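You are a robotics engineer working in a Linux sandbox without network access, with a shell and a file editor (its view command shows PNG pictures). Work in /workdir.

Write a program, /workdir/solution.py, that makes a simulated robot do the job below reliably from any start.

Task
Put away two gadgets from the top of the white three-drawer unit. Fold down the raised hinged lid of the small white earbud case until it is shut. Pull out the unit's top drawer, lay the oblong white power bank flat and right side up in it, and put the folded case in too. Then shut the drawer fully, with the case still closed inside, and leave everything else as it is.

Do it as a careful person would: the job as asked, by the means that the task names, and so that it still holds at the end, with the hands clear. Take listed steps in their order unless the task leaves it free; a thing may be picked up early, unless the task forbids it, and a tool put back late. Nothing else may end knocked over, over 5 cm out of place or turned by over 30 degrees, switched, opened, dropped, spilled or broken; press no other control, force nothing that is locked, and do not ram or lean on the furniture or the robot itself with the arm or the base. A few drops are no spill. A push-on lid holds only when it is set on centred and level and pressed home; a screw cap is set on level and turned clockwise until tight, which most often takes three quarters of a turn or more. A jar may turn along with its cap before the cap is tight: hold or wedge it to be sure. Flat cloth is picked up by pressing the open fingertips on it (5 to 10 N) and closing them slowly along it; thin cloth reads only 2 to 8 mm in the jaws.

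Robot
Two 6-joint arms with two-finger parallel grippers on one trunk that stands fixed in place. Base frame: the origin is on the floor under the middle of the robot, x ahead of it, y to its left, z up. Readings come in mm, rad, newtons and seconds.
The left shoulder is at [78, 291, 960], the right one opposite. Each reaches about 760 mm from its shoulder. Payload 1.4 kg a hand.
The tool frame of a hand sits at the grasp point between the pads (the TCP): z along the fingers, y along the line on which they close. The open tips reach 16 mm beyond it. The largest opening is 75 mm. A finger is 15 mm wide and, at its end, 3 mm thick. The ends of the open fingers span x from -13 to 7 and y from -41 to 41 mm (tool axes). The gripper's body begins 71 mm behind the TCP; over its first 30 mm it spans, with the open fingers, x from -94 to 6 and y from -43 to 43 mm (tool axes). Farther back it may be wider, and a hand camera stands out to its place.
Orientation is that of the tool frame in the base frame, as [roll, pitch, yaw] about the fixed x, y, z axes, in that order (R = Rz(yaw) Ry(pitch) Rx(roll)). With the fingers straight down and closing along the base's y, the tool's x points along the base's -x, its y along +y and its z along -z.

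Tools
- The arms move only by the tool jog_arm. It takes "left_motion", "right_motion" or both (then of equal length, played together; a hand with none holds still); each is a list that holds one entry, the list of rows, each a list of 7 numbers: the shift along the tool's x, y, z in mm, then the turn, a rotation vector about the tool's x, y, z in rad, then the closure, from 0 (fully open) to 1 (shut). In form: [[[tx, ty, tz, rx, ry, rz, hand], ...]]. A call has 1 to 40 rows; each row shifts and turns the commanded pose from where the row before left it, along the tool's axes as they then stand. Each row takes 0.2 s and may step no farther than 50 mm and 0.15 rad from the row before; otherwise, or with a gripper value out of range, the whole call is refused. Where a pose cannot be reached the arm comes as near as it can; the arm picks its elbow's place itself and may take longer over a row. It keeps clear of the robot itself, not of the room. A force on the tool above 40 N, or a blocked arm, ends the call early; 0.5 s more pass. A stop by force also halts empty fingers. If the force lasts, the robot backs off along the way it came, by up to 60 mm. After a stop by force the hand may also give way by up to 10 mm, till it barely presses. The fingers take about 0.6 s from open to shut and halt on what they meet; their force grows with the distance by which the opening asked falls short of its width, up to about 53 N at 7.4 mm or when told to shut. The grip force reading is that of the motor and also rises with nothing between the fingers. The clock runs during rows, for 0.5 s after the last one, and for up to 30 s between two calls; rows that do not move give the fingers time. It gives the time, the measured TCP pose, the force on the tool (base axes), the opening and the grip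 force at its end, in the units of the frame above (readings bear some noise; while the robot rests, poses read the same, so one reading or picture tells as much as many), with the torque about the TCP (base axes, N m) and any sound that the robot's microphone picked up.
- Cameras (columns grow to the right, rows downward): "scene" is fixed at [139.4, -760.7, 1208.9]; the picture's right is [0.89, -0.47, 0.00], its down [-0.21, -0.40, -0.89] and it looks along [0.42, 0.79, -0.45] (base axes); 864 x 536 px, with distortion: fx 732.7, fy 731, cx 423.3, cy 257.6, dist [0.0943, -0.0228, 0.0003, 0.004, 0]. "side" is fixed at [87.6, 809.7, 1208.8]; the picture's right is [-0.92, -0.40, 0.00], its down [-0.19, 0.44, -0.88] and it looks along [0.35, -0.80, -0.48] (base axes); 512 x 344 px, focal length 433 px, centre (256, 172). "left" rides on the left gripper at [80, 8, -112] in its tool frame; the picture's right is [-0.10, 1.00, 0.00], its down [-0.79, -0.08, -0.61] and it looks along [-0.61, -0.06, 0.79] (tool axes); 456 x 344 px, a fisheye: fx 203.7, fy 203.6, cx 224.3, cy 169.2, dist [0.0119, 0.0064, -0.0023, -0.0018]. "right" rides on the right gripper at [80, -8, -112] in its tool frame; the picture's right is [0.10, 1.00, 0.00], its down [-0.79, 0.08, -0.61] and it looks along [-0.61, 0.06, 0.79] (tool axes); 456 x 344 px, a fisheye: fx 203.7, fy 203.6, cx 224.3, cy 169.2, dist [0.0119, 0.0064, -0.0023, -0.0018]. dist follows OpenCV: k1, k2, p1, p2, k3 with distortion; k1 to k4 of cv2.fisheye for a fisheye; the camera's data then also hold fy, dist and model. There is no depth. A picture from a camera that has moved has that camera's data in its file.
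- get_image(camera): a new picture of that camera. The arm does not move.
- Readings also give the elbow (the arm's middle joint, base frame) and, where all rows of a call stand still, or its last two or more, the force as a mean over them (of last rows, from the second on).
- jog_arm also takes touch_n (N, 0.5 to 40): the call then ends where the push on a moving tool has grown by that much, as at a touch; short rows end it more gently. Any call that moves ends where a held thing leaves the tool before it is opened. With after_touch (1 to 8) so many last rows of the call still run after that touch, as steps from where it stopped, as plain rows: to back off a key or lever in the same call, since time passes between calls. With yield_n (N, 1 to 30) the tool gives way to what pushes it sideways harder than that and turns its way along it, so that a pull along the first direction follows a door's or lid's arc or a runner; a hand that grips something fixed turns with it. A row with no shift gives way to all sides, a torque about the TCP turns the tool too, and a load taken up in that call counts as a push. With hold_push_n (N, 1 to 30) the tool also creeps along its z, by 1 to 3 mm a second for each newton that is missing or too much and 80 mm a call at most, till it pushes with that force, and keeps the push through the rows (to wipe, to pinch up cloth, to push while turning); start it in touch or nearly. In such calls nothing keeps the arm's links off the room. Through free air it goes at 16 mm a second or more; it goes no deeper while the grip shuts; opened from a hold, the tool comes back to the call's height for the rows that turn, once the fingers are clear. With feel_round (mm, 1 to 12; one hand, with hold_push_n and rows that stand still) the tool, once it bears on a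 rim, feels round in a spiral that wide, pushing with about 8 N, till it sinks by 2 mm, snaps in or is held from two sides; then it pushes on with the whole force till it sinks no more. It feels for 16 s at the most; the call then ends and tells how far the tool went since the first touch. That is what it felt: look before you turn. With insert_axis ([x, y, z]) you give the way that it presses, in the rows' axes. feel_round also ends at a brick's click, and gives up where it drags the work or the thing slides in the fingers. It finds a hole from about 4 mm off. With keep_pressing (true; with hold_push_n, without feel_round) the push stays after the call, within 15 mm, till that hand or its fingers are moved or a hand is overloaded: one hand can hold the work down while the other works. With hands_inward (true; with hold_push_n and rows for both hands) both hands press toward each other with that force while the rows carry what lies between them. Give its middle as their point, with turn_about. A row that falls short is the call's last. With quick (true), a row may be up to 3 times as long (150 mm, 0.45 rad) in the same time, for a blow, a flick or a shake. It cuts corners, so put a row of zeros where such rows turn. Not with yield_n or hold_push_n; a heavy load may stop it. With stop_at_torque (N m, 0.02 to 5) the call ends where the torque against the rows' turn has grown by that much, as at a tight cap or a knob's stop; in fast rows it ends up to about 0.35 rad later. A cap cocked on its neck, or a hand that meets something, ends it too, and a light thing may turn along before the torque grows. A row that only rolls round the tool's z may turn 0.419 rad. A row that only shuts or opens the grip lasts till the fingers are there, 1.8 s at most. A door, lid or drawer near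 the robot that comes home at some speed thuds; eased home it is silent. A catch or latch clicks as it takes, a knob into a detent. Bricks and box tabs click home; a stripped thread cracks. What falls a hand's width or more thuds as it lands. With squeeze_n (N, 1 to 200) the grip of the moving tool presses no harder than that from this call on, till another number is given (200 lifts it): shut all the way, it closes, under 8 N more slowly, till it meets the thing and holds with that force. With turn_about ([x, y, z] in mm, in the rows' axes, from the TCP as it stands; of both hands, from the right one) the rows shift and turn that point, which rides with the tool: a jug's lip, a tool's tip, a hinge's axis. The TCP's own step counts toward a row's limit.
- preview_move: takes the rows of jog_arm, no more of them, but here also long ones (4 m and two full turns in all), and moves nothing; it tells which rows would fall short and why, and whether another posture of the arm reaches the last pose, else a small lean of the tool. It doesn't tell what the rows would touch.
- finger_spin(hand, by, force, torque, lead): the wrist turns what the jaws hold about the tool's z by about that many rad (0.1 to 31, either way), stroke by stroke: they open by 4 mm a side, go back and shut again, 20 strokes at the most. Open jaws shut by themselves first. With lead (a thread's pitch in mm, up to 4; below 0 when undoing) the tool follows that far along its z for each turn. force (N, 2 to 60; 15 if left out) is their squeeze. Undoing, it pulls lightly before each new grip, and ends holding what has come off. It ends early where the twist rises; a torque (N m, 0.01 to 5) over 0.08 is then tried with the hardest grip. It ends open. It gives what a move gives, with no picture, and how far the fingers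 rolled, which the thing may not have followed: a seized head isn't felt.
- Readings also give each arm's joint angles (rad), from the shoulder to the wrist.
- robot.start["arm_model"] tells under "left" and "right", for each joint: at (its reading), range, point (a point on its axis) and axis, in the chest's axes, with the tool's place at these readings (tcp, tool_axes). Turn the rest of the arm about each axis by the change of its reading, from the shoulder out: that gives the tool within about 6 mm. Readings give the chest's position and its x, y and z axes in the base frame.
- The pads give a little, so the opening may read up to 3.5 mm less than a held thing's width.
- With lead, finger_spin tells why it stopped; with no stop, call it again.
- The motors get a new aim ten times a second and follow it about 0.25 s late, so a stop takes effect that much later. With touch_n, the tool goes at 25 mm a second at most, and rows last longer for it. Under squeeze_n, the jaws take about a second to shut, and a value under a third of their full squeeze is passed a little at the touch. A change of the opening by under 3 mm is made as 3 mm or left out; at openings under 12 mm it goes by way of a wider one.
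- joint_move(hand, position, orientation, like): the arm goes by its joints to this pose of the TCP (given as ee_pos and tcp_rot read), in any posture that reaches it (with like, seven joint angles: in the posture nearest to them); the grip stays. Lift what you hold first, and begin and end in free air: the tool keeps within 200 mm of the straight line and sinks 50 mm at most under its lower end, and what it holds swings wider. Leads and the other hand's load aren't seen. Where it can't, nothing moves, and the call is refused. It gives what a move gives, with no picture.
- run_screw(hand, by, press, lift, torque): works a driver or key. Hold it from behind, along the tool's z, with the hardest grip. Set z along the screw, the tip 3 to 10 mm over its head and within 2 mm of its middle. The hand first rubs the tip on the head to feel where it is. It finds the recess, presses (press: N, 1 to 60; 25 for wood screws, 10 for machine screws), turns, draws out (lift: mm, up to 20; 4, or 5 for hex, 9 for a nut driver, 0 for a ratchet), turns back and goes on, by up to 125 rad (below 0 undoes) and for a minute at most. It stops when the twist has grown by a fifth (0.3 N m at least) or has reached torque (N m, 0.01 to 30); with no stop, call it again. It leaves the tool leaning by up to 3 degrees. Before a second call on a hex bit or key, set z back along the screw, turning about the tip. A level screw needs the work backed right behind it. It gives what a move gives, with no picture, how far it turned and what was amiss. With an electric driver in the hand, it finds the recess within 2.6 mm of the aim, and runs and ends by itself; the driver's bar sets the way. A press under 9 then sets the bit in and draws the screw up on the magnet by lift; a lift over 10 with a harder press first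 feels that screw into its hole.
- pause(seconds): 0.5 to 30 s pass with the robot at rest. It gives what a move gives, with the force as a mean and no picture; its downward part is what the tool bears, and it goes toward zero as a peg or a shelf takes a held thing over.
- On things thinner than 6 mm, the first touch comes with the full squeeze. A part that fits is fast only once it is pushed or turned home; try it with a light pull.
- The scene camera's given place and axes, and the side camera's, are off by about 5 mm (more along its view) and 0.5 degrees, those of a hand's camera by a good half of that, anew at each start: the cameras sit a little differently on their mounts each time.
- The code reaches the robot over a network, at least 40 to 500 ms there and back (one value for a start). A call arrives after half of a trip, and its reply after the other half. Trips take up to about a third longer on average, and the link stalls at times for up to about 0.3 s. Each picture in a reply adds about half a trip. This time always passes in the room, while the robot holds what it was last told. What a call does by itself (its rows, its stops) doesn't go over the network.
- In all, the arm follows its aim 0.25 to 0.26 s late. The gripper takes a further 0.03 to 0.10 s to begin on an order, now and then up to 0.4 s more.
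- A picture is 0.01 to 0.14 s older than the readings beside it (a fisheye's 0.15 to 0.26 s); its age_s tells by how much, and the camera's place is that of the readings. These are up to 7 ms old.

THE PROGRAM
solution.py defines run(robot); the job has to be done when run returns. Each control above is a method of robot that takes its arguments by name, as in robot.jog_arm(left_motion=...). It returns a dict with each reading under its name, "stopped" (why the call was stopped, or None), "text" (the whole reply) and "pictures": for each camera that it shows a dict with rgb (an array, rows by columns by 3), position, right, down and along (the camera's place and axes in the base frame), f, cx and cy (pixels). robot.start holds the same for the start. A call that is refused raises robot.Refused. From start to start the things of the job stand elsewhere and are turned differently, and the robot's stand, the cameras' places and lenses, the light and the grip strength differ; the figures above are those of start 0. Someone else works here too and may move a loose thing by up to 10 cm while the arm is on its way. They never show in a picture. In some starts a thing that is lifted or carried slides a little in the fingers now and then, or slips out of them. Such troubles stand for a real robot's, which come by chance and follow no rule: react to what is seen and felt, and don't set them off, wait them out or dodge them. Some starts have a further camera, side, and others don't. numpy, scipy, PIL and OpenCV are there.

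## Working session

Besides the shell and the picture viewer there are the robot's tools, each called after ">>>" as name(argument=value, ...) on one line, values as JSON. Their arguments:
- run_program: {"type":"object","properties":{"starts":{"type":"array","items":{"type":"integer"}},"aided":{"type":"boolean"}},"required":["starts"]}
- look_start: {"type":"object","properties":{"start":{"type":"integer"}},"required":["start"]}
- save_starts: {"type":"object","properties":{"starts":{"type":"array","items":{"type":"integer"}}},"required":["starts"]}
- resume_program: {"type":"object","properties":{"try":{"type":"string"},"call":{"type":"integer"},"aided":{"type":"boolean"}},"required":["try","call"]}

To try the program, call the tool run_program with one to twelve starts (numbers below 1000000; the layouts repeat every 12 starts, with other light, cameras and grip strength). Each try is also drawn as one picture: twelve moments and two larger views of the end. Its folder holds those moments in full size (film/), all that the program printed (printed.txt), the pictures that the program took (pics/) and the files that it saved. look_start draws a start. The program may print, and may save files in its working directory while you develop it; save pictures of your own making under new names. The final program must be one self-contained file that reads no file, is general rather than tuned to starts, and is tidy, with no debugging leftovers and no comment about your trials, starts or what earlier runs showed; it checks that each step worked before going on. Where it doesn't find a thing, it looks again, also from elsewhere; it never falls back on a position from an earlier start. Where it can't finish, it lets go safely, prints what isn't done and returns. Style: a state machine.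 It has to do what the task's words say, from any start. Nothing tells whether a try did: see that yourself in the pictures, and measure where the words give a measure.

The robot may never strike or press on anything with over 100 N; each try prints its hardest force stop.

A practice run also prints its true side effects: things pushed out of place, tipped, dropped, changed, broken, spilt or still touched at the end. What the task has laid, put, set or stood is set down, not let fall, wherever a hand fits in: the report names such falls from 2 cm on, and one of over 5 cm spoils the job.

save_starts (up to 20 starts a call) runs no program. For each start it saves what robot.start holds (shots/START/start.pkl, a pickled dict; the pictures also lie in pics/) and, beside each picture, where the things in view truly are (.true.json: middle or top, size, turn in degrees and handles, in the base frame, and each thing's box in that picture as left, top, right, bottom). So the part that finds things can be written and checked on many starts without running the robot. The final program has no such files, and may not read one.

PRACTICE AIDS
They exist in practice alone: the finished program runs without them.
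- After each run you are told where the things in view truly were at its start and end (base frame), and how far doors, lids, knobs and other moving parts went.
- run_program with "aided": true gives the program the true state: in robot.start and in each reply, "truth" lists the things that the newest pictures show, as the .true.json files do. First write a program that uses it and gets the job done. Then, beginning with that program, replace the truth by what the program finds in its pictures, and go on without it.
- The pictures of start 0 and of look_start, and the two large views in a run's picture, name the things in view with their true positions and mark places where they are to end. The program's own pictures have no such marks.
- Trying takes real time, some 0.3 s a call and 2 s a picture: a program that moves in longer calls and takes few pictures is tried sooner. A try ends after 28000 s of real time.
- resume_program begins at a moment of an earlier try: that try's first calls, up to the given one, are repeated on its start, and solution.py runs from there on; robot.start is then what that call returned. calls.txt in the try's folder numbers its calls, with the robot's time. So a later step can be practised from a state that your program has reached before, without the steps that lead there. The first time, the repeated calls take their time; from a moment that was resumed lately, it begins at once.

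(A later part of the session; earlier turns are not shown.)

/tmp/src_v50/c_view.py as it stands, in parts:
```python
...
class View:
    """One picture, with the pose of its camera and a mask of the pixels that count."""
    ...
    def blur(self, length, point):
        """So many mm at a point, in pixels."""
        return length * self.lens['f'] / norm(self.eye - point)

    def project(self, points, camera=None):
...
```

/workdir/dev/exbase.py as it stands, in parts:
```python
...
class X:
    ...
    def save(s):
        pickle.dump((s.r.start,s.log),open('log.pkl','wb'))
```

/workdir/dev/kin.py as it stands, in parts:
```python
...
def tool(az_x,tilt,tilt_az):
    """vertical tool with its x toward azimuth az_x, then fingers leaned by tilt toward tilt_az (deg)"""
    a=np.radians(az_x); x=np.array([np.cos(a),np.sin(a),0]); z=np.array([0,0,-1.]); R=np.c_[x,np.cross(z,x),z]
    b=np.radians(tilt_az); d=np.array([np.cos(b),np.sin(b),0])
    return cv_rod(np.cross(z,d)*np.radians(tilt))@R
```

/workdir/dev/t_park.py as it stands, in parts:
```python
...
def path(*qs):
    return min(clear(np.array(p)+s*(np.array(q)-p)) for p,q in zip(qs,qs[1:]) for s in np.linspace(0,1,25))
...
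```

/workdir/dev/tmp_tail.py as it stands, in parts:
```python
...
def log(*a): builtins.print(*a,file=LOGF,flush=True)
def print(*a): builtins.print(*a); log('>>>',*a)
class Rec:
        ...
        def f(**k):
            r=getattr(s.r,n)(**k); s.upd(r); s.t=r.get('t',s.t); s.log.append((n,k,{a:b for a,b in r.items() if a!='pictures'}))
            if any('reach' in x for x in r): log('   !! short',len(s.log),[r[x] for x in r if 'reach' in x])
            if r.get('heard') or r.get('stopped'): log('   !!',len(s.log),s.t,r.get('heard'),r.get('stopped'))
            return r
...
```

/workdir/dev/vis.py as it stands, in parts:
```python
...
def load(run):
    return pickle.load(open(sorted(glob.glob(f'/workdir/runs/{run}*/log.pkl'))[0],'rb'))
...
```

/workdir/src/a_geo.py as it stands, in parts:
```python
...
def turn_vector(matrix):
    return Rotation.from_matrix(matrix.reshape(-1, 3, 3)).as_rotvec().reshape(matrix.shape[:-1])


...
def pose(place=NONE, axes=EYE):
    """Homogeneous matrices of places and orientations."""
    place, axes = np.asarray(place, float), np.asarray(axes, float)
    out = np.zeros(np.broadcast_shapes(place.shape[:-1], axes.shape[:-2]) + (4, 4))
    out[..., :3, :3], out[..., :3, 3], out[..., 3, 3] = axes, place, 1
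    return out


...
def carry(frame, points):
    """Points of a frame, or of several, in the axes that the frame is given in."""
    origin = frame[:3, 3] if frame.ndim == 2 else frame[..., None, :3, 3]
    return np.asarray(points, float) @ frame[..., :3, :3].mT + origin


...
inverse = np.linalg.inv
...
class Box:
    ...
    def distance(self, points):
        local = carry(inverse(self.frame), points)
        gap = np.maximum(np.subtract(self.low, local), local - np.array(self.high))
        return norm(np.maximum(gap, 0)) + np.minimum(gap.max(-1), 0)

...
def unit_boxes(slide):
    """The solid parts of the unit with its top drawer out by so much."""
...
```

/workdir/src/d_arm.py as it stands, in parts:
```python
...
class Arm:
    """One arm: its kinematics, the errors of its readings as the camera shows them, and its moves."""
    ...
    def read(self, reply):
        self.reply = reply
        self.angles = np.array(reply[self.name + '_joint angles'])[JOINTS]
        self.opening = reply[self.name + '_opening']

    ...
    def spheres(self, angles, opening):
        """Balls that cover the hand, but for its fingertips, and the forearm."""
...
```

```bash
cd /workdir; cat src/a_geo.py src/e_gadget.py src/g_eyes.py
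```

```text
"""Put the earbud case and the power bank away in the top drawer of the white unit.

Everything is planned in the unit's frame: the origin lies on the floor under the middle of
the front edge of its top, x points into the unit, y to its left, z up. Millimetres, radians.
"""
from collections import Counter
from contextlib import suppress
from dataclasses import dataclass, field, replace
from enum import Enum, auto
from itertools import product

import cv2
import numpy as np
from scipy.spatial.transform import Rotation

X, Y, Z = EYE = np.eye(3)
NONE = np.zeros(3)
DOWN = np.diag([-1.0, 1.0, -1.0])       # fingers down, closing along y, camera on the -x side
rad = np.radians

# Shape of the unit
TOP_Z, SLAB_Z, DEPTH, HALF_WIDTH, BODY_HALF = 700.0, 670.6, 324.7, 219.3, 215.5
FRONT_X, FRONT_HALF, FRONT_Z = (-11.9, -1.1), 203.0, (468.0, 647.4)
FLOOR_Z, TUB_X, TUB_Z, INNER_HALF = 464.0, 13.0, 622.0, 190.0
BAR, BAR_HALF, BAR_RADIUS, DRAWER_PITCH = np.array([-35.6, 10.0, 584.6]), 60.0, 4.6, 208.1

# Shape of the gadgets: x across, y along; the hinge of the case is on its +x side
BANK, DISPLAY = np.array([35.0, 85.0, 14.0]), np.array([19.6, 49.8])
CASE, TRAY_HEIGHT, WALL, LID_THICKNESS = np.array([46.0, 60.0, 22.0]), 18.0, 3.0, 4.0

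# Shape of the robot
FULL_OPENING = 75.0
FINGERTIP = np.array([4.0, 0.0, 16.0])
PLATFORM = ((-95, -445, 785), (175, 445, 875))      # with the margin that the robot keeps to it

# Ways of working
FOLD_OPENING, BAR_OPENING = 18.0, 24.0
HOVER, HIGH_HOVER, CARRY_Z, SAFE_Z = 32.0, 70.0, TOP_Z + 45, 800.0
SHUT_SLIDE, WIDE_SLIDE, FULL_SLIDE, NEAR_X = 2.5, 190.0, 235.0, 55.0
RIGHTINGS = np.array([NONE, Z / 2, Z, Y + Z])       # shares of yaw, lean and cant that a hand gives up in a drag
HANDHOLDS = BAR, np.array([np.mean(FRONT_X), BAR[1], FRONT_Z[1] + 2])       # the handle, the top of the front


class Trouble(Exception):
    """A step could not be done as planned."""


class OutOfReach(Trouble):
    """No arm can take the poses that a step needs."""


class Lost(Trouble):
    """A gadget is not to be seen from any viewpoint."""


# ---------------------------------------------------------------- geometry

def norm(v):
    return np.linalg.norm(v, axis=-1)


def normed(v):
    return v / (norm(v)[..., None] + 1e-12)


def dot(a, b):
    return np.einsum('...i,...i', a, b)


def turn(vector):
    """Rotation matrices of rotation vectors."""
    vector = np.asarray(vector, float)
    return Rotation.from_rotvec(vector.reshape(-1, 3)).as_matrix().reshape(vector.shape + (3,))


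def turn_vector(matrix):
    return Rotation.from_matrix(matrix.reshape(-1, 3, 3)).as_rotvec().reshape(matrix.shape[:-1])


def about(axis, angle):
    return turn(np.multiply.outer(angle, axis))


def pose(place=NONE, axes=EYE):
    """Homogeneous matrices of places and orientations."""
    place, axes = np.asarray(place, float), np.asarray(axes, float)
    out = np.zeros(np.broadcast_shapes(place.shape[:-1], axes.shape[:-2]) + (4, 4))
    out[..., :3, :3], out[..., :3, 3], out[..., 3, 3] = axes, place, 1
    return out


def nudge(six):
    return pose(six[:3], turn(six[3:6]))


def shifted(frame, by):
    return pose(by) @ frame


def carry(frame, points):
    """Points of a frame, or of several, in the axes that the frame is given in."""
    origin = frame[:3, 3] if frame.ndim == 2 else frame[..., None, :3, 3]
    return np.asarray(points, float) @ frame[..., :3, :3].mT + origin


def grid(*ranges):
    return np.array(list(product(*ranges)), float).T


def between(a, b, shares):
    """Poses on the straight way from a to b."""
    spin = turn_vector(a[:3, :3].T @ b[:3, :3])
    return pose(a[:3, 3] + np.outer(shares, b[:3, 3] - a[:3, 3]), a[:3, :3] @ turn(np.outer(shares, spin)))


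inverse = np.linalg.inv


@dataclass
class Box:
    low: tuple
    high: tuple
    frame: np.ndarray = field(default_factory=pose)

    def distance(self, points):
        local = carry(inverse(self.frame), points)
        gap = np.maximum(np.subtract(self.low, local), local - np.array(self.high))
        return norm(np.maximum(gap, 0)) + np.minimum(gap.max(-1), 0)

    def hides(self, points, eye, shrink=2.0):
        """Whether the lines from the points to the eye pass through the box."""
        local = inverse(self.frame)
        start = carry(local, points)
        way = carry(local, eye) - start + 1e-9
        a, b = (np.add(self.low, shrink) - start) / way, (np.subtract(self.high, shrink) - start) / way
        return np.minimum(np.maximum(a, b).min(-1), 1) > np.maximum(np.minimum(a, b).max(-1), 0)


def unit_boxes(slide):
    """The solid parts of the unit with its top drawer out by so much."""
    front, back = FRONT_X[0] - slide, FRONT_X[1] - slide
    boxes = [Box((0, -HALF_WIDTH, SLAB_Z), (DEPTH, HALF_WIDTH, TOP_Z)),
             Box((front, -FRONT_HALF, FRONT_Z[0]), (back, FRONT_HALF, FRONT_Z[1])),
             Box((back, -FRONT_HALF, FLOOR_Z), (TUB_X - slide, FRONT_HALF, TUB_Z)),
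             Box((back, -FRONT_HALF, FLOOR_Z - 12), (DEPTH, FRONT_HALF, FLOOR_Z)),
             Box((0, -BODY_HALF, 0), (DEPTH, BODY_HALF, FLOOR_Z))]
    for low, high in ((INNER_HALF, BODY_HALF), (-BODY_HALF, -INNER_HALF)):
        boxes.append(Box((0, low, FLOOR_Z), (DEPTH, high, SLAB_Z)))
        boxes.append(Box((back, max(low, -FRONT_HALF), FLOOR_Z), (0, min(high, FRONT_HALF), TUB_Z)))
    return boxes



# ---------------------------------------------------------------- gadgets

FLAT, ON_SIDE, ON_END = (0, 1, 2), (2, 1, 0), (2, 0, 1)


@dataclass
class Gadget:
    name: str
    shape: np.ndarray           # its size when it lies flat
    frame: np.ndarray = None    # at the middle of the underside, where it was last seen
    lid: float = 0.0
    face_down: bool = False
    axes: tuple = FLAT          # which of its own axes lie along those of the frame
    fallen: bool = False        # it has slipped out of the fingers, and has not been set down flat since
    laid: bool = False          # it has been set down in the drawer
    misses: int = 0             # tries to pick it up since it was last held or drawn near
    hooks: tuple = ()           # the tool's poses from which it has been dragged
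    shaded: bool = False
    overlooked: 'Gadget' = None     # as it was thought to lie when a close look last failed to show it

    def postures(self):
        """The gadget in each of the ways that it may lie."""
        if self.shape is BANK:
            usual, tumbled = [{}], [dict(face_down=True), dict(axes=ON_SIDE)]
        else:
            usual, tumbled = [dict(lid=lid) for lid in rad((0, 60, 100))], [dict(axes=ON_SIDE), dict(axes=ON_END)]
        plain = replace(self, lid=0.0, face_down=False, axes=FLAT)
        return [replace(plain, **way) for way in (usual + tumbled if self.fallen else usual)]

    def edges(self, lid):
        size = self.size
        if self.shape is BANK:
            return rectangle(size[:2] - 2.5, size[2] - 1.3, 1) if self.face_down or self.standing else BANK_EDGES
        if self.standing:
            return outline(size * (-0.5, -0.5, 0), size * (0.5, 0.5, 1), 4, (size / 5).astype(int))
        return open_case_edges(lid) if lid else SHADED_CASE_EDGES if self.shaded else SHUT_CASE_EDGES

    @property
    def size(self):
        return self.shape[list(self.axes)]

    @property
    def standing(self):
        return self.axes != FLAT

    @property
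    def on_edge(self):
        """Whether it stands though it has to lie flat."""
        return self.standing and self.shape is BANK

    @property
    def yaw(self):
        return np.arctan2(self.frame[1, 0], self.frame[0, 0])

    @property
    def corners(self):
        """Its corners and the middles of its level edges and faces."""
        return np.array(list(product((-0.5, 0, 0.5), (-0.5, 0, 0.5), (0, 1)))) * self.size

    @property
    def in_drawer(self):
        return self.frame is not None and self.frame[2, 3] < SLAB_Z

    @property
    def box(self):
        return Box(self.corners[0], self.corners[-1] + Z * CASE[0] * np.sin(self.lid), self.frame)

    def apart(self, other):
        """How far the two outlines lie from each other."""
        corners = carry(self.frame, self.corners)[:, None] - carry(other.frame, other.corners)
        return norm(corners).min(1).max()

    def unlike(self, other):
        return self.apart(other) > 20 or bool(self.lid) != bool(other.lid) or self.standing != other.standing


# ---------------------------------------------------------------- looking

class Eyes:
    """The cameras, and what they have shown of the unit."""

    def __init__(self, robot, arms):
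        self.robot, self.arms = robot, arms
        self.slide, self.slide_doubt = 6.0, 10.0        # how far the top drawer is out
        self.fixed = {}                                 # pose of each fixed camera in the unit's frame

    def doubt(self, by):
        """Let the next look correct the drawer's place by about so many mm."""
        self.slide_doubt = max(self.slide_doubt, by)

    def picture(self, camera):
        return View(self.robot.get_image(camera=camera)['pictures'][camera])

    def find_unit(self, views):
        """Place the robot and the fixed cameras in the unit's frame."""
        def unit(value):
            return pose((*value[:2], 0), about(Z, value[2]))

        def scene(value):
            cameras = [view.pose @ nudge(six) for view, six in zip(views.values(), value[4:].reshape(-1, 6))]
            return unit_edges(value[3]), inverse(unit(value)) @ cameras

        xs, ys, yaws = np.arange(320, 761, 8.0), np.arange(-344, 345, 8.0), rad(np.arange(-39, 40, 3))
        model, fits = unit_edges(self.slide), []
        level = model[np.abs(model[:, ALONG] @ Z) < 0.5][::2]
        doubts = [[5] * 3 + [rad(3 if view.fisheye else 0.4)] * 3 for view in views.values()]
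        spread = variances(15, 15, rad(3), self.slide_doubt, *doubts)
        for view in views.values():
            total, count = view.sweep(level, xs, ys, yaws, view.blur(4, (xs.mean(), 0, TOP_Z)))
            k, i, j = np.unravel_index((total / (count + 30)).argmax(), total.shape)
            for dx, dy in ((0, 0), (-16, 0), (16, 0), (0, -16), (0, 16)):
                guess = xs[i] + dx, ys[j] + dy, yaws[k], self.slide
                expected = placed(model, unit(guess))
                aims = [(NONE, each.aim(expected) if each.fisheye else NONE) for each in views.values()]
                fits.append(fit_edges(list(views.values()), scene, np.r_[guess, 0 * np.ravel(aims)], spread,
                                      (12, 10, 8, 6, 4, 3, 2, 2), np.r_[guess, np.ravel(aims)], unit_boxes(self.slide)))
        fit = max(fits, key=lambda fit: fit.share)
        if fit.share < 0.55 or fit.counts.sum() < 60:
            raise Trouble('the drawer unit was not found')
        self.slide, self.slide_doubt = fit.value[3], 6.0
        for (name, view), camera in zip(views.items(), scene(fit.value)[1]):
            if not view.fisheye:
                self.fixed[name] = self.fit_fixed(view, camera)
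        for arm in self.arms:
            arm.base = inverse(unit(fit.value))

    def fit_fixed(self, view, camera):
        """The pose of a fixed camera. Several tilts are tried, as the edges of the top are easily mixed up."""
        model, blocks = unit_edges(self.slide), unit_boxes(self.slide)
        fits = [fit_edges([view], lambda value: (model, [camera @ nudge(value)]), np.zeros(6),
                          variances([8] * 3, [rad(0.7)] * 3), (4, 3, 2, 2), np.r_[NONE, tilt * X], blocks)
                for tilt in rad(np.arange(-1, 1.1, 0.25))]
        return camera @ nudge(max(fits, key=lambda fit: fit.merit).value)

    def look_fixed(self):
        views = []
        for name, camera in self.fixed.items():
            views.append(self.picture(name))
            views[-1].pose = camera
        return views

    def look(self, arm):
        """A picture from the hand. The unit's edges in it tell where the hand and the drawer truly are."""
        arm.rest()
        view = self.picture(arm.name)
        if arm.closure == 0:
            self.fit_mount(arm, view)
        view.blank_gripper(arm.mount, arm.opening)

        def scene(value):
            return unit_edges(value[15]), [arm.chain(arm.angles, value[:15])[0] @ arm.mount]

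        moved = np.inf if arm.last_look is None else np.abs(arm.angles - arm.last_look).sum()
        kept = np.r_[np.ones(9), np.full(6, np.exp(-moved / 0.5))]
        prior, spread = np.r_[kept * arm.errors, self.slide], variances(np.zeros(15), self.slide_doubt)
        new_flex = variances(np.zeros(9), np.sqrt(1.02 - kept[9:] ** 2) * FLEX)
        spread[:15, :15] = arm.spread * np.outer(kept, kept) + new_flex
        start, blocks = prior.copy(), unit_boxes(self.slide)
        if arm.last_look is None:
            view.pose = scene(prior)[1][0]
            flex = arm.mount @ pose(NONE, turn(view.aim(unit_edges(self.slide), blocks))) @ inverse(arm.mount)
            start[9:15] = np.r_[flex[:3, 3], turn_vector(flex[:3, :3])]
        seeds = [((), 0), ((10, 8, 6), 0), ((20, 18, 14, 10, 7), 0)]        # reaches in pixels, shift of the drawer
        if self.slide_doubt > 5:
            step = min(self.slide_doubt, 10)
            seeds += [((), k * step * way) for k in range(1, int(3.1 * self.slide_doubt / step) + 1) for way in (-1, 1)]
        fits = [fit_edges([view], scene, prior, spread, (*wide, 5, 4, 3, 2, 2), start + shift * np.eye(16)[15], blocks)
                for wide, shift in seeds]
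        fit = max(fits, key=lambda fit: fit.merit)
        if fit.share > 0.4 and fit.counts.sum() > 25:
            arm.errors, arm.spread, arm.last_look = fit.value[:15], fit.spread[:15, :15], arm.angles
            self.slide, self.slide_doubt = fit.value[15], max(np.sqrt(fit.spread[15, 15]), 1.0)
        view.pose = arm.pose @ arm.mount
        return view

    @staticmethod
    def fit_mount(arm, view):
        """Learn from the open fingers how the camera sits on the hand."""
        model = finger_edges(FULL_OPENING)
        fit = fit_edges([view], lambda six: (model, [arm.given_mount @ nudge(six)]), *arm.mount_errors, (7, 5, 3, 2))
        if fit.share > 0.4:
            arm.mount_errors = fit.value, fit.spread

    def fit_gadget(self, gadget, views):
        """The gadget as it best fits the pictures near where it is thought to be, and the evidence for it."""
        def scene(value):
            cameras = [view.pose @ pose((*shift, 0)) for view, shift in zip(views, value[7:].reshape(-1, 2))]
            return placed(gadget.edges(gadget.lid and value[6]), gadget.frame @ nudge(value)), cameras

        prior = np.r_[np.zeros(6), gadget.lid, np.zeros(2 * len(views))]
        spread = variances((4, 4, 1.5), (0.005, 0.005, 0.1), rad(12), [1.2] * 2 * len(views))
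        fit = fit_edges(views, scene, prior, spread, (4, 3, 3, 2, 2), blocks=unit_boxes(self.slide))
        evidence = np.maximum(fit.found - 0.45 * fit.counts, 0).sum()
        if gadget.face_down:                    # the bare outline fits the other face as well
            evidence /= 2
        return evidence, replace(gadget, frame=gadget.frame @ nudge(fit.value), lid=gadget.lid and fit.value[6])

    def search(self, gadget, views, low, high):
        """Sightings of the gadget in its posture within a level rectangle, with the evidence for each."""
        xs, ys = (np.arange(low[k], high[k] + 3, 3.0) for k in (0, 1))
        middle, yaws = np.add(low, high) / 2, rad(np.arange(-90, 270 if gadget.lid else 90, 6))
        model, score, sightings = placed(gadget.edges(gadget.lid), pose(middle * Z)), 0, []
        for view in views:
            total, count = view.sweep(model, xs, ys, yaws, view.blur(1.5, middle), unit_boxes(self.slide))
            score = score + total / (count + 15)
        for _ in range(4):
            k, i, j = np.unravel_index(score.argmax(), score.shape)
            score[:, max(i - 3, 0):i + 4, max(j - 3, 0):j + 4] = -1
            guess = replace(gadget, frame=pose((xs[i], ys[j], middle[2]), about(Z, yaws[k])))
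            sightings.append(self.fit_gadget(guess, views))
        return sightings

    def search_near(self, postures, views):
        middle = np.r_[postures[0].frame[:2, 3], FLOOR_Z if postures[0].in_drawer else TOP_Z]
        low, high = middle - 30 * (X + Y), middle + 30 * (X + Y)
        return [sighting for posture in postures for sighting in self.search(posture, views, low, high)]

    def search_all(self, postures, views):
        sightings = []
        for posture in postures:
            if not posture.standing:
                sightings += self.search(posture, views, (0, -HALF_WIDTH, TOP_Z), (DEPTH - 40, HALF_WIDTH, TOP_Z))
            if self.slide > 60:
                margin = posture.size[0] / 2 - 2
                front, half = TUB_X - self.slide + margin, INNER_HALF - margin
                sightings += self.search(posture, views, (front, -half, FLOOR_Z), (80, half, FLOOR_Z))
        return sightings

    @staticmethod
    def believe(gadget, sightings, least):
        """Take over the best sighting, if there is enough evidence for it and little for anything else."""
        evidence, best = max(sightings, key=lambda sighting: sighting[0])
        rival = max((more for more, other in sightings if other.unlike(best)), default=0)
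        if evidence < max(least, 1.4 * rival):
            return False
        if gadget.frame is not None and not best.lid and dot(best.frame[:3, 0], gadget.frame[:3, 0]) < 0:
            best.frame = best.frame @ pose(NONE, about(Z, np.pi))
        gadget.frame, gadget.lid, gadget.face_down, gadget.axes = best.frame, best.lid, best.face_down, best.axes
        return True

    def find(self, gadget, views):
        """Search for the gadget where it was, then everywhere."""
        least, postures = 13 if gadget.shape is BANK else 18, gadget.postures()
        return (gadget.frame is not None and self.believe(gadget, self.search_near(postures, views), least)
                or self.believe(gadget, self.search_all(postures, views), least))
```

```bash
cd /workdir; cat > dev/t_stop55.py <<'EOF'
import pickle,sys,numpy as np
sys.path.insert(0,'.')
exec(open('/dev/stdin').read() if False else ''.join(open('src/'+f).read() for f in sorted(__import__('os').listdir('src'))))
np.set_printoptions(precision=1,suppress=True,linewidth=200)
L=pickle.load(open('runs/055_start9/log.pkl','rb'))
U=L['U']
for i in (129,130,131,132,133,134,145,158,193,194,195,219,232):
    n,k,r=L['log'][i]
    print(i+1,n,r.get('t'),carry(inverse(U),np.array(r['right_ee_pos'])) if 'right_ee_pos' in r else None,r.get('right_force'),r.get('right_ft_torque'),r.get('right_joint angles'),carry(inverse(U),np.array(r['right_elbow'])) if 'right_elbow' in r else None, r.get('right_opening'), len(k.get('right_motion',[[]])[0]))
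print(L['log'][132][2]['text'])
print(L['start']['arm_model']['right']['range'])
EOF
python3 dev/t_stop55.py; ls runs/055_start9/film
```

```text
130 jog_arm 297.9 [-64.1  81.9 807. ] [-2.8, -3.9, 1.4] [-0.09, 0.05, 0.05] [0.785, 0.838, 0.0, 1.531, -0.045, 1.613, 0.052] [-336.1 -152.7 1137. ] 74.8 17
131 pause 299.2 [-64.   82.  807.1] [-3.6, -5.2, 0.8] [-0.03, 0.02, 0.04] [0.785, 0.838, 0.0, 1.531, -0.045, 1.611, 0.052] [-336.1 -152.7 1137. ] 74.8 0
132 get_image None None None None None None None 0
133 jog_arm 302.6 [-51.5  83.3 599.6] [-1.1, -1.9, 2.5] [0.06, -0.04, -0.04] [0.81, 1.456, 0.0, 1.278, -0.445, 1.751, 0.075] [-291.2 -104.3  989.7] 74.8 13
134 jog_arm 303.8 [-54.5  87.6 599.3] [0.8, 1.0, -2.0] [0.02, -0.06, -0.1] [0.81, 1.456, 0.0, 1.278, -0.445, 1.714, 0.073] [-291.2 -104.3  989.7] 74.8 2
135 jog_arm 304.9 [-54.5  87.6 599.4] [1.0, 1.3, -1.3] [0.03, -0.06, -0.08] [0.808, 1.456, 0.0, 1.278, -0.445, 1.714, 0.073] [-291.2 -104.3  989.7] 74.8 2
146 jog_arm 328.6 [-52.7  88.3 606.6] [-3.8, -1.7, 1.4] [0.16, -0.47, -0.22] [0.803, 1.433, 0.0, 1.288, -0.433, 1.695, 0.065] [-291.1 -105.4  995.9] 74.7 13
159 jog_arm 354.4 [-54.8  92.2 604.4] [0.5, 1.8, 0.0] [-0.08, 0.06, -0.03] [0.808, 1.445, 0.0, 1.278, -0.442, 1.686, 0.065] [-291.1 -104.4  993. ] 74.8 13
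194 get_image None None None None None None None 0
195 jog_arm 449.4 [-73.9  28.8 553. ] [-2.8, -2.0, 3.8] [-0.05, 0.02, 0.02] [0.681, 1.506, 0.0, 1.447, -0.634, 1.438, -0.087] [-267.5 -131.9  977. ] 74.8 13
196 pause 450.7 [-73.9  28.8 553. ] [-2.5, -1.6, 2.9] [0.0, 0.03, 0.0] [0.681, 1.506, 0.0, 1.447, -0.634, 1.438, -0.087] [-267.5 -131.9  977. ] 74.8 0
220 jog_arm 498.6 [-52.7  24.7 612.5] [-0.8, 2.4, -0.9] [0.08, -0.53, -0.31] [0.679, 1.323, 0.0, 1.571, -0.62, 1.522, -0.094] [-273.  -136.5 1025.2] 74.8 13
233 jog_arm 524.4 [-57.1  19.7 601.2] [0.8, 1.9, -3.2] [0.07, -0.1, -0.07] [0.677, 1.351, 0.0, 1.578, -0.651, 1.532, -0.087] [-272.  -135.5 1018. ] 74.8 13
t: 302.6
left_ee_pos: [319.7, 349.9, 893.3]
left_tcp_rot: [-3.137, 0.424, -2.945]
left_force: [0.5, 0.1, -0.5]
left_ft_torque: [-0.01, 0.06, -0.04]
left_opening: 75.0
left_gripper_force: 0.0
left_joint angles: [-0.194, -0.192, 0.0, 2.363, 0.548, 1.567, 0.003]
left_elbow: [30.0, 293.8, 1219.1]
right_ee_pos: [482.6, 105.9, 599.6]
right_tcp_rot: [-3.049, 0.864, -2.447]
right_force: [-1.1, -1.9, 2.5]
right_ft_torque: [0.06, -0.04, -0.04]
right_opening: 74.8
right_gripper_force: 0.1
right_joint angles: [0.81, 1.456, 0.0, 1.278, -0.445, 1.751, 0.075]
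right_elbow: [254.8, -96.0, 989.7]
right joints allow a turn about the tool's z of: [1.92, -2.094]
chest position: [0.1, 0.0, 960.0]
chest axes: [[1.0, 0.0, -0.0001], [0.0, 1.0, 0.0], [0.0001, 0.0, 1.0]]
stops so far: 1, the hardest at 47 N
stopped in row 12 (right hand): the force on the tool passed its limit at 47 N (the readings are from after the stop); the commanded pose is now the measured one
[[-2.58309, 3.01942], [-1.53589, 2.05949], [0.0, 0.0], [0.03491, 3.05433], [-1.53589, 1.53589], [0.03491, 3.10669], [-2.05949, 2.05949]]
00_0s.png
01_43s.png
02_84s.png
03_133s.png
04_176s.png
05_243s.png
06_314s.png
07_409s.png
08_511s.png
09_616s.png
10_699s.png
11_808s.png
```

View /workdir/runs/055_start9/film.png

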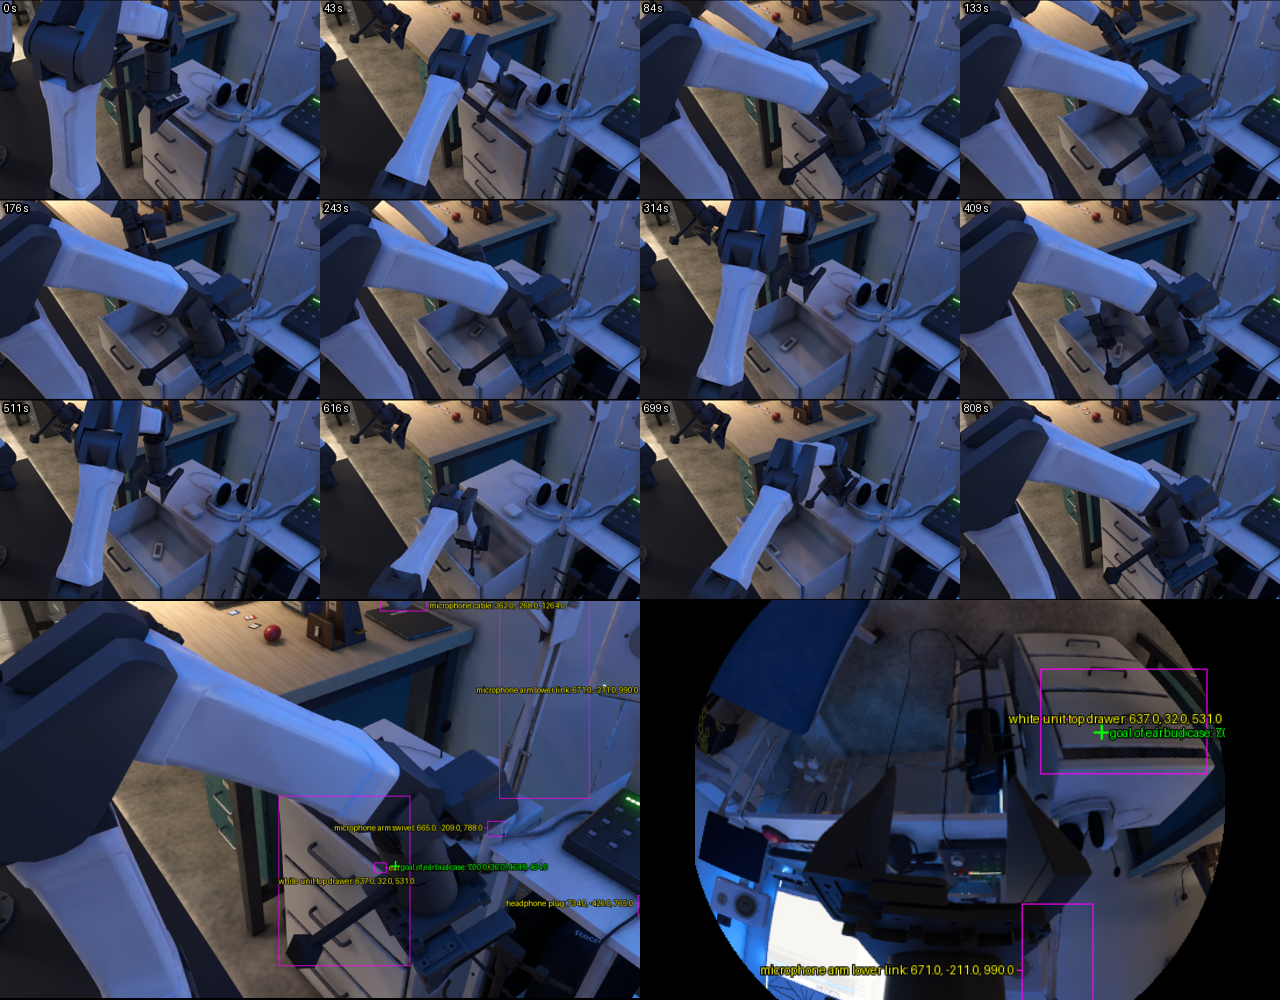

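```bash
cd /workdir; cat > dev/t_stop55.py <<'EOF'
import pickle,sys,os,glob,numpy as np
exec(''.join(open('src/'+f).read() for f in sorted(os.listdir('src')) if f.endswith('.py')))
np.set_printoptions(precision=1,suppress=True,linewidth=200)
L=pickle.load(open('runs/055_start9/log.pkl','rb'))
class R: start=L['start']
arm=Arm(R,'right'); arm.base=inverse(L['U'])
for look,stop in ((132,133),(145,146),(158,159),(219,220),(232,233),(194,195)):
    v=[v for v in L['views'] if v['call']==look][0]
    arm.read(L['log'][look-2][2]); tool=v['pose']@inverse(v['mount'])
    arm.errors[:]=0; d=inverse(arm.pose)@tool; arm.errors[9:]=np.r_[d[:3,3],turn_vector(d[:3,:3])]
    head=arm.pose[:3,3]
    arm.read(L['log'][stop-1][2]); c,r=arm.spheres(arm.angles,75.)
    g=np.array([b.distance(c)-r for b in unit_boxes(v['slide'])]); k=np.unravel_index(g.argmin(),g.shape)
    print(head,arm.pose[:3,3],'nearest box',k[0],'ball',k[1],g.min().round(1),c[k[1]], 'camera gap',g[:,0].min().round(1))
for d in sorted(glob.glob('runs/05[2-5]_start*/log.pkl')):
    L=pickle.load(open(d,'rb')); U=L['U']
    if U is None: continue
    idx=[i for i,(n,k,r) in enumerate(L['log']) if k.get('squeeze_n')==12]
    if not idx: continue
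    i=idx[-1]; side='left' if 'left_motion' in L['log'][i][1] else 'right'
    print(d,side,[ (round(carry(inverse(U),np.array(r[side+'_ee_pos']))[0],1),r[side+'_opening'],r[side+'_force'][0]) for n,k,r in L['log'][i+1:i+18] if side+'_ee_pos' in r and n=='jog_arm'][-9:], [o['now'] for n,k,r in L['log'][-8:] for o in r.get('truth',[]) if o['name']=='white unit top drawer'][-1:])
EOF
python3 dev/t_stop55.py
```

```text
[-63.8  70.2 799. ] [-51.9  70.9 592.1] nearest box 0 ball 8 11.8 [-23.6  41.5 702.9] camera gap 19.7
[-59.   71.5 803.5] [-52.7  75.9 598.1] nearest box 0 ball 8 9.9 [-20.6  45.3 707.5] camera gap 22.1
[-60.7  74.8 803.8] [-54.3  80.  595.4] nearest box 0 ball 8 10.5 [-22.1  48.9 704.6] camera gap 21.2
[-62.3  10.6 797.8] [-54.2  15.3 605.7] nearest box 0 ball 8 12.6 [-19.4 -12.1 715.1] camera gap 22.7
[-63.3   7.6 796.8] [-58.1   9.3 593.8] nearest box 0 ball 8 11.7 [-23.5 -18.2 703.3] camera gap 16.0
[-76.    9.1 794.6] [-75.7  17.9 545.5] nearest box 2 ball 0 13.5 [-177.4  -87.5  567.9] camera gap 13.5Traceback (most recent call last):
  File "/workdir/dev/t_stop55.py", line 21, in <module>
    print(d,side,[ (round(carry(inverse(U),np.array(r[side+'_ee_pos']))[0],1),r[side+'_opening'],r[side+'_force'][0]) for n,k,r in L['log'][i+1:i+18] if side+'_ee_pos' in r and n=='jog_arm'][-9:], [o['now'] for n,k,r in L['log'][-8:] for o in r.get('truth',[]) if o['name']=='white unit top drawer'][-1:])
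                                                                                                                                                                                                      ~^^^^^^^
KeyError: 'now'
```

```bash
cd /workdir; sed -n 1,75p src/c_view.py; cat dev/t_ov52.py; python3 - <<'EOF'
import pickle
L=pickle.load(open('/workdir/runs/055_start9/log.pkl','rb'))
print([(v['call'],v['cam']) for v in L['views']])
EOF
```

```text
# ---------------------------------------------------------------- pictures

def sample(image, pixels):
    flat = pixels.reshape(-1, pixels.shape[-2], 2).astype(np.float32)
    values = cv2.remap(image, flat[..., 0], flat[..., 1], cv2.INTER_LINEAR)
    return values.reshape(pixels.shape[:-1] + image.shape[2:])


class View:
    """One picture, with the pose of its camera and a mask of the pixels that count."""

    def __init__(self, picture):
        self.lens = picture
        axes = np.array([picture['right'], picture['down'], picture['along']], float).T
        self.pose = pose(picture['position'], Rotation.from_matrix(axes).as_matrix())
        grey = np.log(np.asarray(picture['rgb'], np.float32).mean(2) + 8)
        self.grey = cv2.GaussianBlur(grey, (0, 0), 0.8)
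        self.mask = np.zeros(grey.shape, np.float32)
        self.mask[3:-3, 3:-3] = 1
        self.fisheye = picture.get('model') == 'fisheye'
        if self.fisheye:
            rows, columns = np.indices(grey.shape)
            self.mask[np.hypot(columns - picture['cx'], rows - picture['cy']) > 1.05 * picture['f']] = 0

    @property
    def eye(self):
        return self.pose[:3, 3]

    def blur(self, length, point):
        """So many mm at a point, in pixels."""
        return length * self.lens['f'] / norm(self.eye - point)

    def project(self, points, camera=None):
        camera = self.pose if camera is None else camera
        x, y, z = np.moveaxis((points - camera[:3, 3]) @ camera[:3, :3], -1, 0)
        k = [*self.lens.get('dist', ()), 0, 0, 0, 0, 0]
        if self.fisheye:
            r = np.hypot(x, y) + 1e-9
            angle = np.arctan2(r, z)
            scale = angle * np.polyval([k[3], k[2], k[1], k[0], 1], np.minimum(angle, 1.5) ** 2) / r
            u, v = x * scale, y * scale
        else:
            u, v = (np.clip(w / np.maximum(z, 1e-3), -1.2, 1.2) for w in (x, y))
            r = u * u + v * v
            scale = np.polyval([k[4], k[1], k[0], 1], r)
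            u, v = (u * scale + 2 * k[2] * u * v + k[3] * (r + 2 * u * u),
                    v * scale + 2 * k[3] * u * v + k[2] * (r + 2 * v * v))
        return np.stack([u * self.lens['f'] + self.lens['cx'],
                         v * self.lens.get('fy', self.lens['f']) + self.lens['cy']], -1)

    def blank(self, corners, camera=None, margin=3):
        """Take a convex body out of the pixels that count."""
        corners = np.asarray(corners, float)
        points = np.vstack([corners + (corner - corners) * share for corner in corners for share in (0, 0.35)])
        hull = cv2.convexHull(np.round(self.project(points, camera)).astype(np.int32))
        cv2.fillConvexPoly(self.mask, hull, 0)
        cv2.polylines(self.mask, [hull], True, 0, 2 * margin + 1)

    def blank_gripper(self, mount, opening):
        finger = np.array([(7, 0, 17), (-4, 0, 17), (7, 3, 17), (7, 22, -45), (7, 23, -71), (7, 0, -71), (-75, 0, -62)])
        for side in (-1, 1):
            self.blank((finger + Y * opening / 2) * (1, side, 1), mount)
        self.blank(list(product((7,), (-20, opening / 2 + 23), (-61, -75))), mount)
        self.blank(list(product((7, -94), (-60, 60), (-73, -130))), mount)

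    def trace(self, model, blocks=(), camera=None):
        """Where the model's edges fall in the picture, the way they get darker, and which show."""
        camera = self.pose if camera is None else camera
        points, across, shows = silhouette(model, camera[:3, 3])
        for box in blocks:
            shows &= ~box.hides(points, camera[:3, 3])
        pixels = self.project(points, camera)
        along = normed(self.project(points + model[:, ALONG], camera) - pixels)
        darker = along[:, ::-1] * (-1, 1)
exec(open('/workdir/dev/core.py').read())
from PIL import Image
d=sys.argv[1]; L=pickle.load(open(d+'/log.pkl','rb')); V=[v for v in L['views'] if v['cam'] in('left','right')]
tiles=[]
for c in map(int,sys.argv[2:]):
    v=[v for v in V if v['call']==c][0]; view=View(v['lens']); view.pose=v['pose']; view.blank_gripper(v['mount'],v['opening'])
    im=cv2.resize(np.uint8(255*(np.asarray(v['lens']['rgb'])/255)**0.6),None,fx=2,fy=2,interpolation=cv2.INTER_CUBIC)
    px,_,sh=view.trace(unit_edges(v['slide']),unit_boxes(v['slide']))
    for p in px[sh]: cv2.circle(im,tuple(np.int32(2*p+0.5)),1,(255,0,0),-1)
    px,_,sh=View(v['lens']).trace(finger_edges(v['opening']),(),v['mount'])
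    for p in px[sh]: cv2.circle(im,tuple(np.int32(2*p+0.5)),1,(0,255,0),-1)
    tiles.append(im)
Image.fromarray(np.vstack([np.hstack(tiles[k:k+2]) for k in range(0,len(tiles),2)])).save('/tmp/ov.png')
[(5, 'right'), (7, 'scene'), (7, 'side'), (10, 'right'), (14, 'right'), (23, 'right'), (25, 'scene'), (25, 'side'), (31, 'left'), (35, 'left'), (38, 'left'), (49, 'left'), (54, 'left'), (56, 'scene'), (56, 'side'), (59, 'left'), (63, 'left'), (68, 'left'), (75, 'left'), (82, 'left'), (84, 'scene'), (84, 'side'), (88, 'left'), (91, 'left'), (102, 'left'), (107, 'left'), (109, 'scene'), (109, 'side'), (112, 'left'), (115, 'left'), (124, 'left'), (126, 'scene'), (126, 'side'), (132, 'right'), (140, 'right'), (142, 'scene'), (142, 'side'), (145, 'right'), (153, 'right'), (155, 'scene'), (155, 'side'), (158, 'right'), (166, 'right'), (168, 'scene'), (168, 'side'), (174, 'left'), (177, 'left'), (186, 'left'), (188, 'scene'), (188, 'side'), (194, 'right'), (197, 'right'), (201, 'right'), (214, 'right'), (216, 'scene'), (216, 'side'), (219, 'right'), (227, 'right'), (229, 'scene'), (229, 'side'), (232, 'right'), (240, 'right'), (242, 'scene'), (242, 'side'), (249, 'left'), (252, 'left'), (259, 'left'), (261, 'scene'), (261, 'side'), (267, 'right'), (270, 'right'), (274, 'right'), (283, 'right'), (286, 'right'), (297, 'right'), (299, 'scene'), (299, 'side'), (302, 'right'), (306, 'right'), (315, 'right'), (318, 'right'), (321, 'right'), (333, 'right'), (335, 'scene'), (335, 'side'), (342, 'left'), (345, 'left'), (360, 'left'), (365, 'left')]
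```

```bash
cd /workdir; cat > dev/t_hand.py <<'EOF'
import pickle,sys,os,glob,numpy as np
exec(''.join(open('src/'+f).read() for f in sorted(os.listdir('src')) if f.endswith('.py')))
from PIL import Image
L=pickle.load(open(sys.argv[1]+'/log.pkl','rb'))
class R: start=L['start']
V=L['views']; tiles=[]
for k,v in enumerate(V):
    if v['cam'] in('scene','side') and v['call'] in map(int,sys.argv[2:]):
        h=[u for u in V[:k] if u['cam'] in('left','right')][-1]
        arm=Arm(R,h['cam']); arm.base=inverse(L['U']); arm.read(L['log'][h['call']-2][2]); tool=h['pose']@inverse(h['mount'])
        d=inverse(arm.pose)@tool; arm.errors[9:]=np.r_[d[:3,3],turn_vector(d[:3,:3])]
        c,r=arm.spheres(arm.angles,75.); view=View(v['lens']); view.pose=v['pose']
        mid=view.project(carry(tool,(-20,0,-90))); w=int(view.blur(170,tool[:3,3])); S=320/w
        M=np.array([[S,0,320-S*mid[0]],[0,S,320-S*mid[1]]]); im=cv2.warpAffine(np.uint8(255*(np.asarray(v['lens']['rgb'])/255)**0.5),M,(640,640),flags=cv2.INTER_CUBIC)
        for p,rr in zip(c,r): cv2.circle(im,tuple(np.int32(M@np.r_[view.project(p),1])),int(S*view.blur(rr,p)),(255,255,0),1)
        tiles.append(im)
Image.fromarray(np.vstack([np.hstack(tiles[k:k+2]) for k in range(0,len(tiles),2)])).save('/tmp/ov.png')
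EOF
python3 dev/t_hand.py runs/055_start9 142 126
```

```text
(no output)
```

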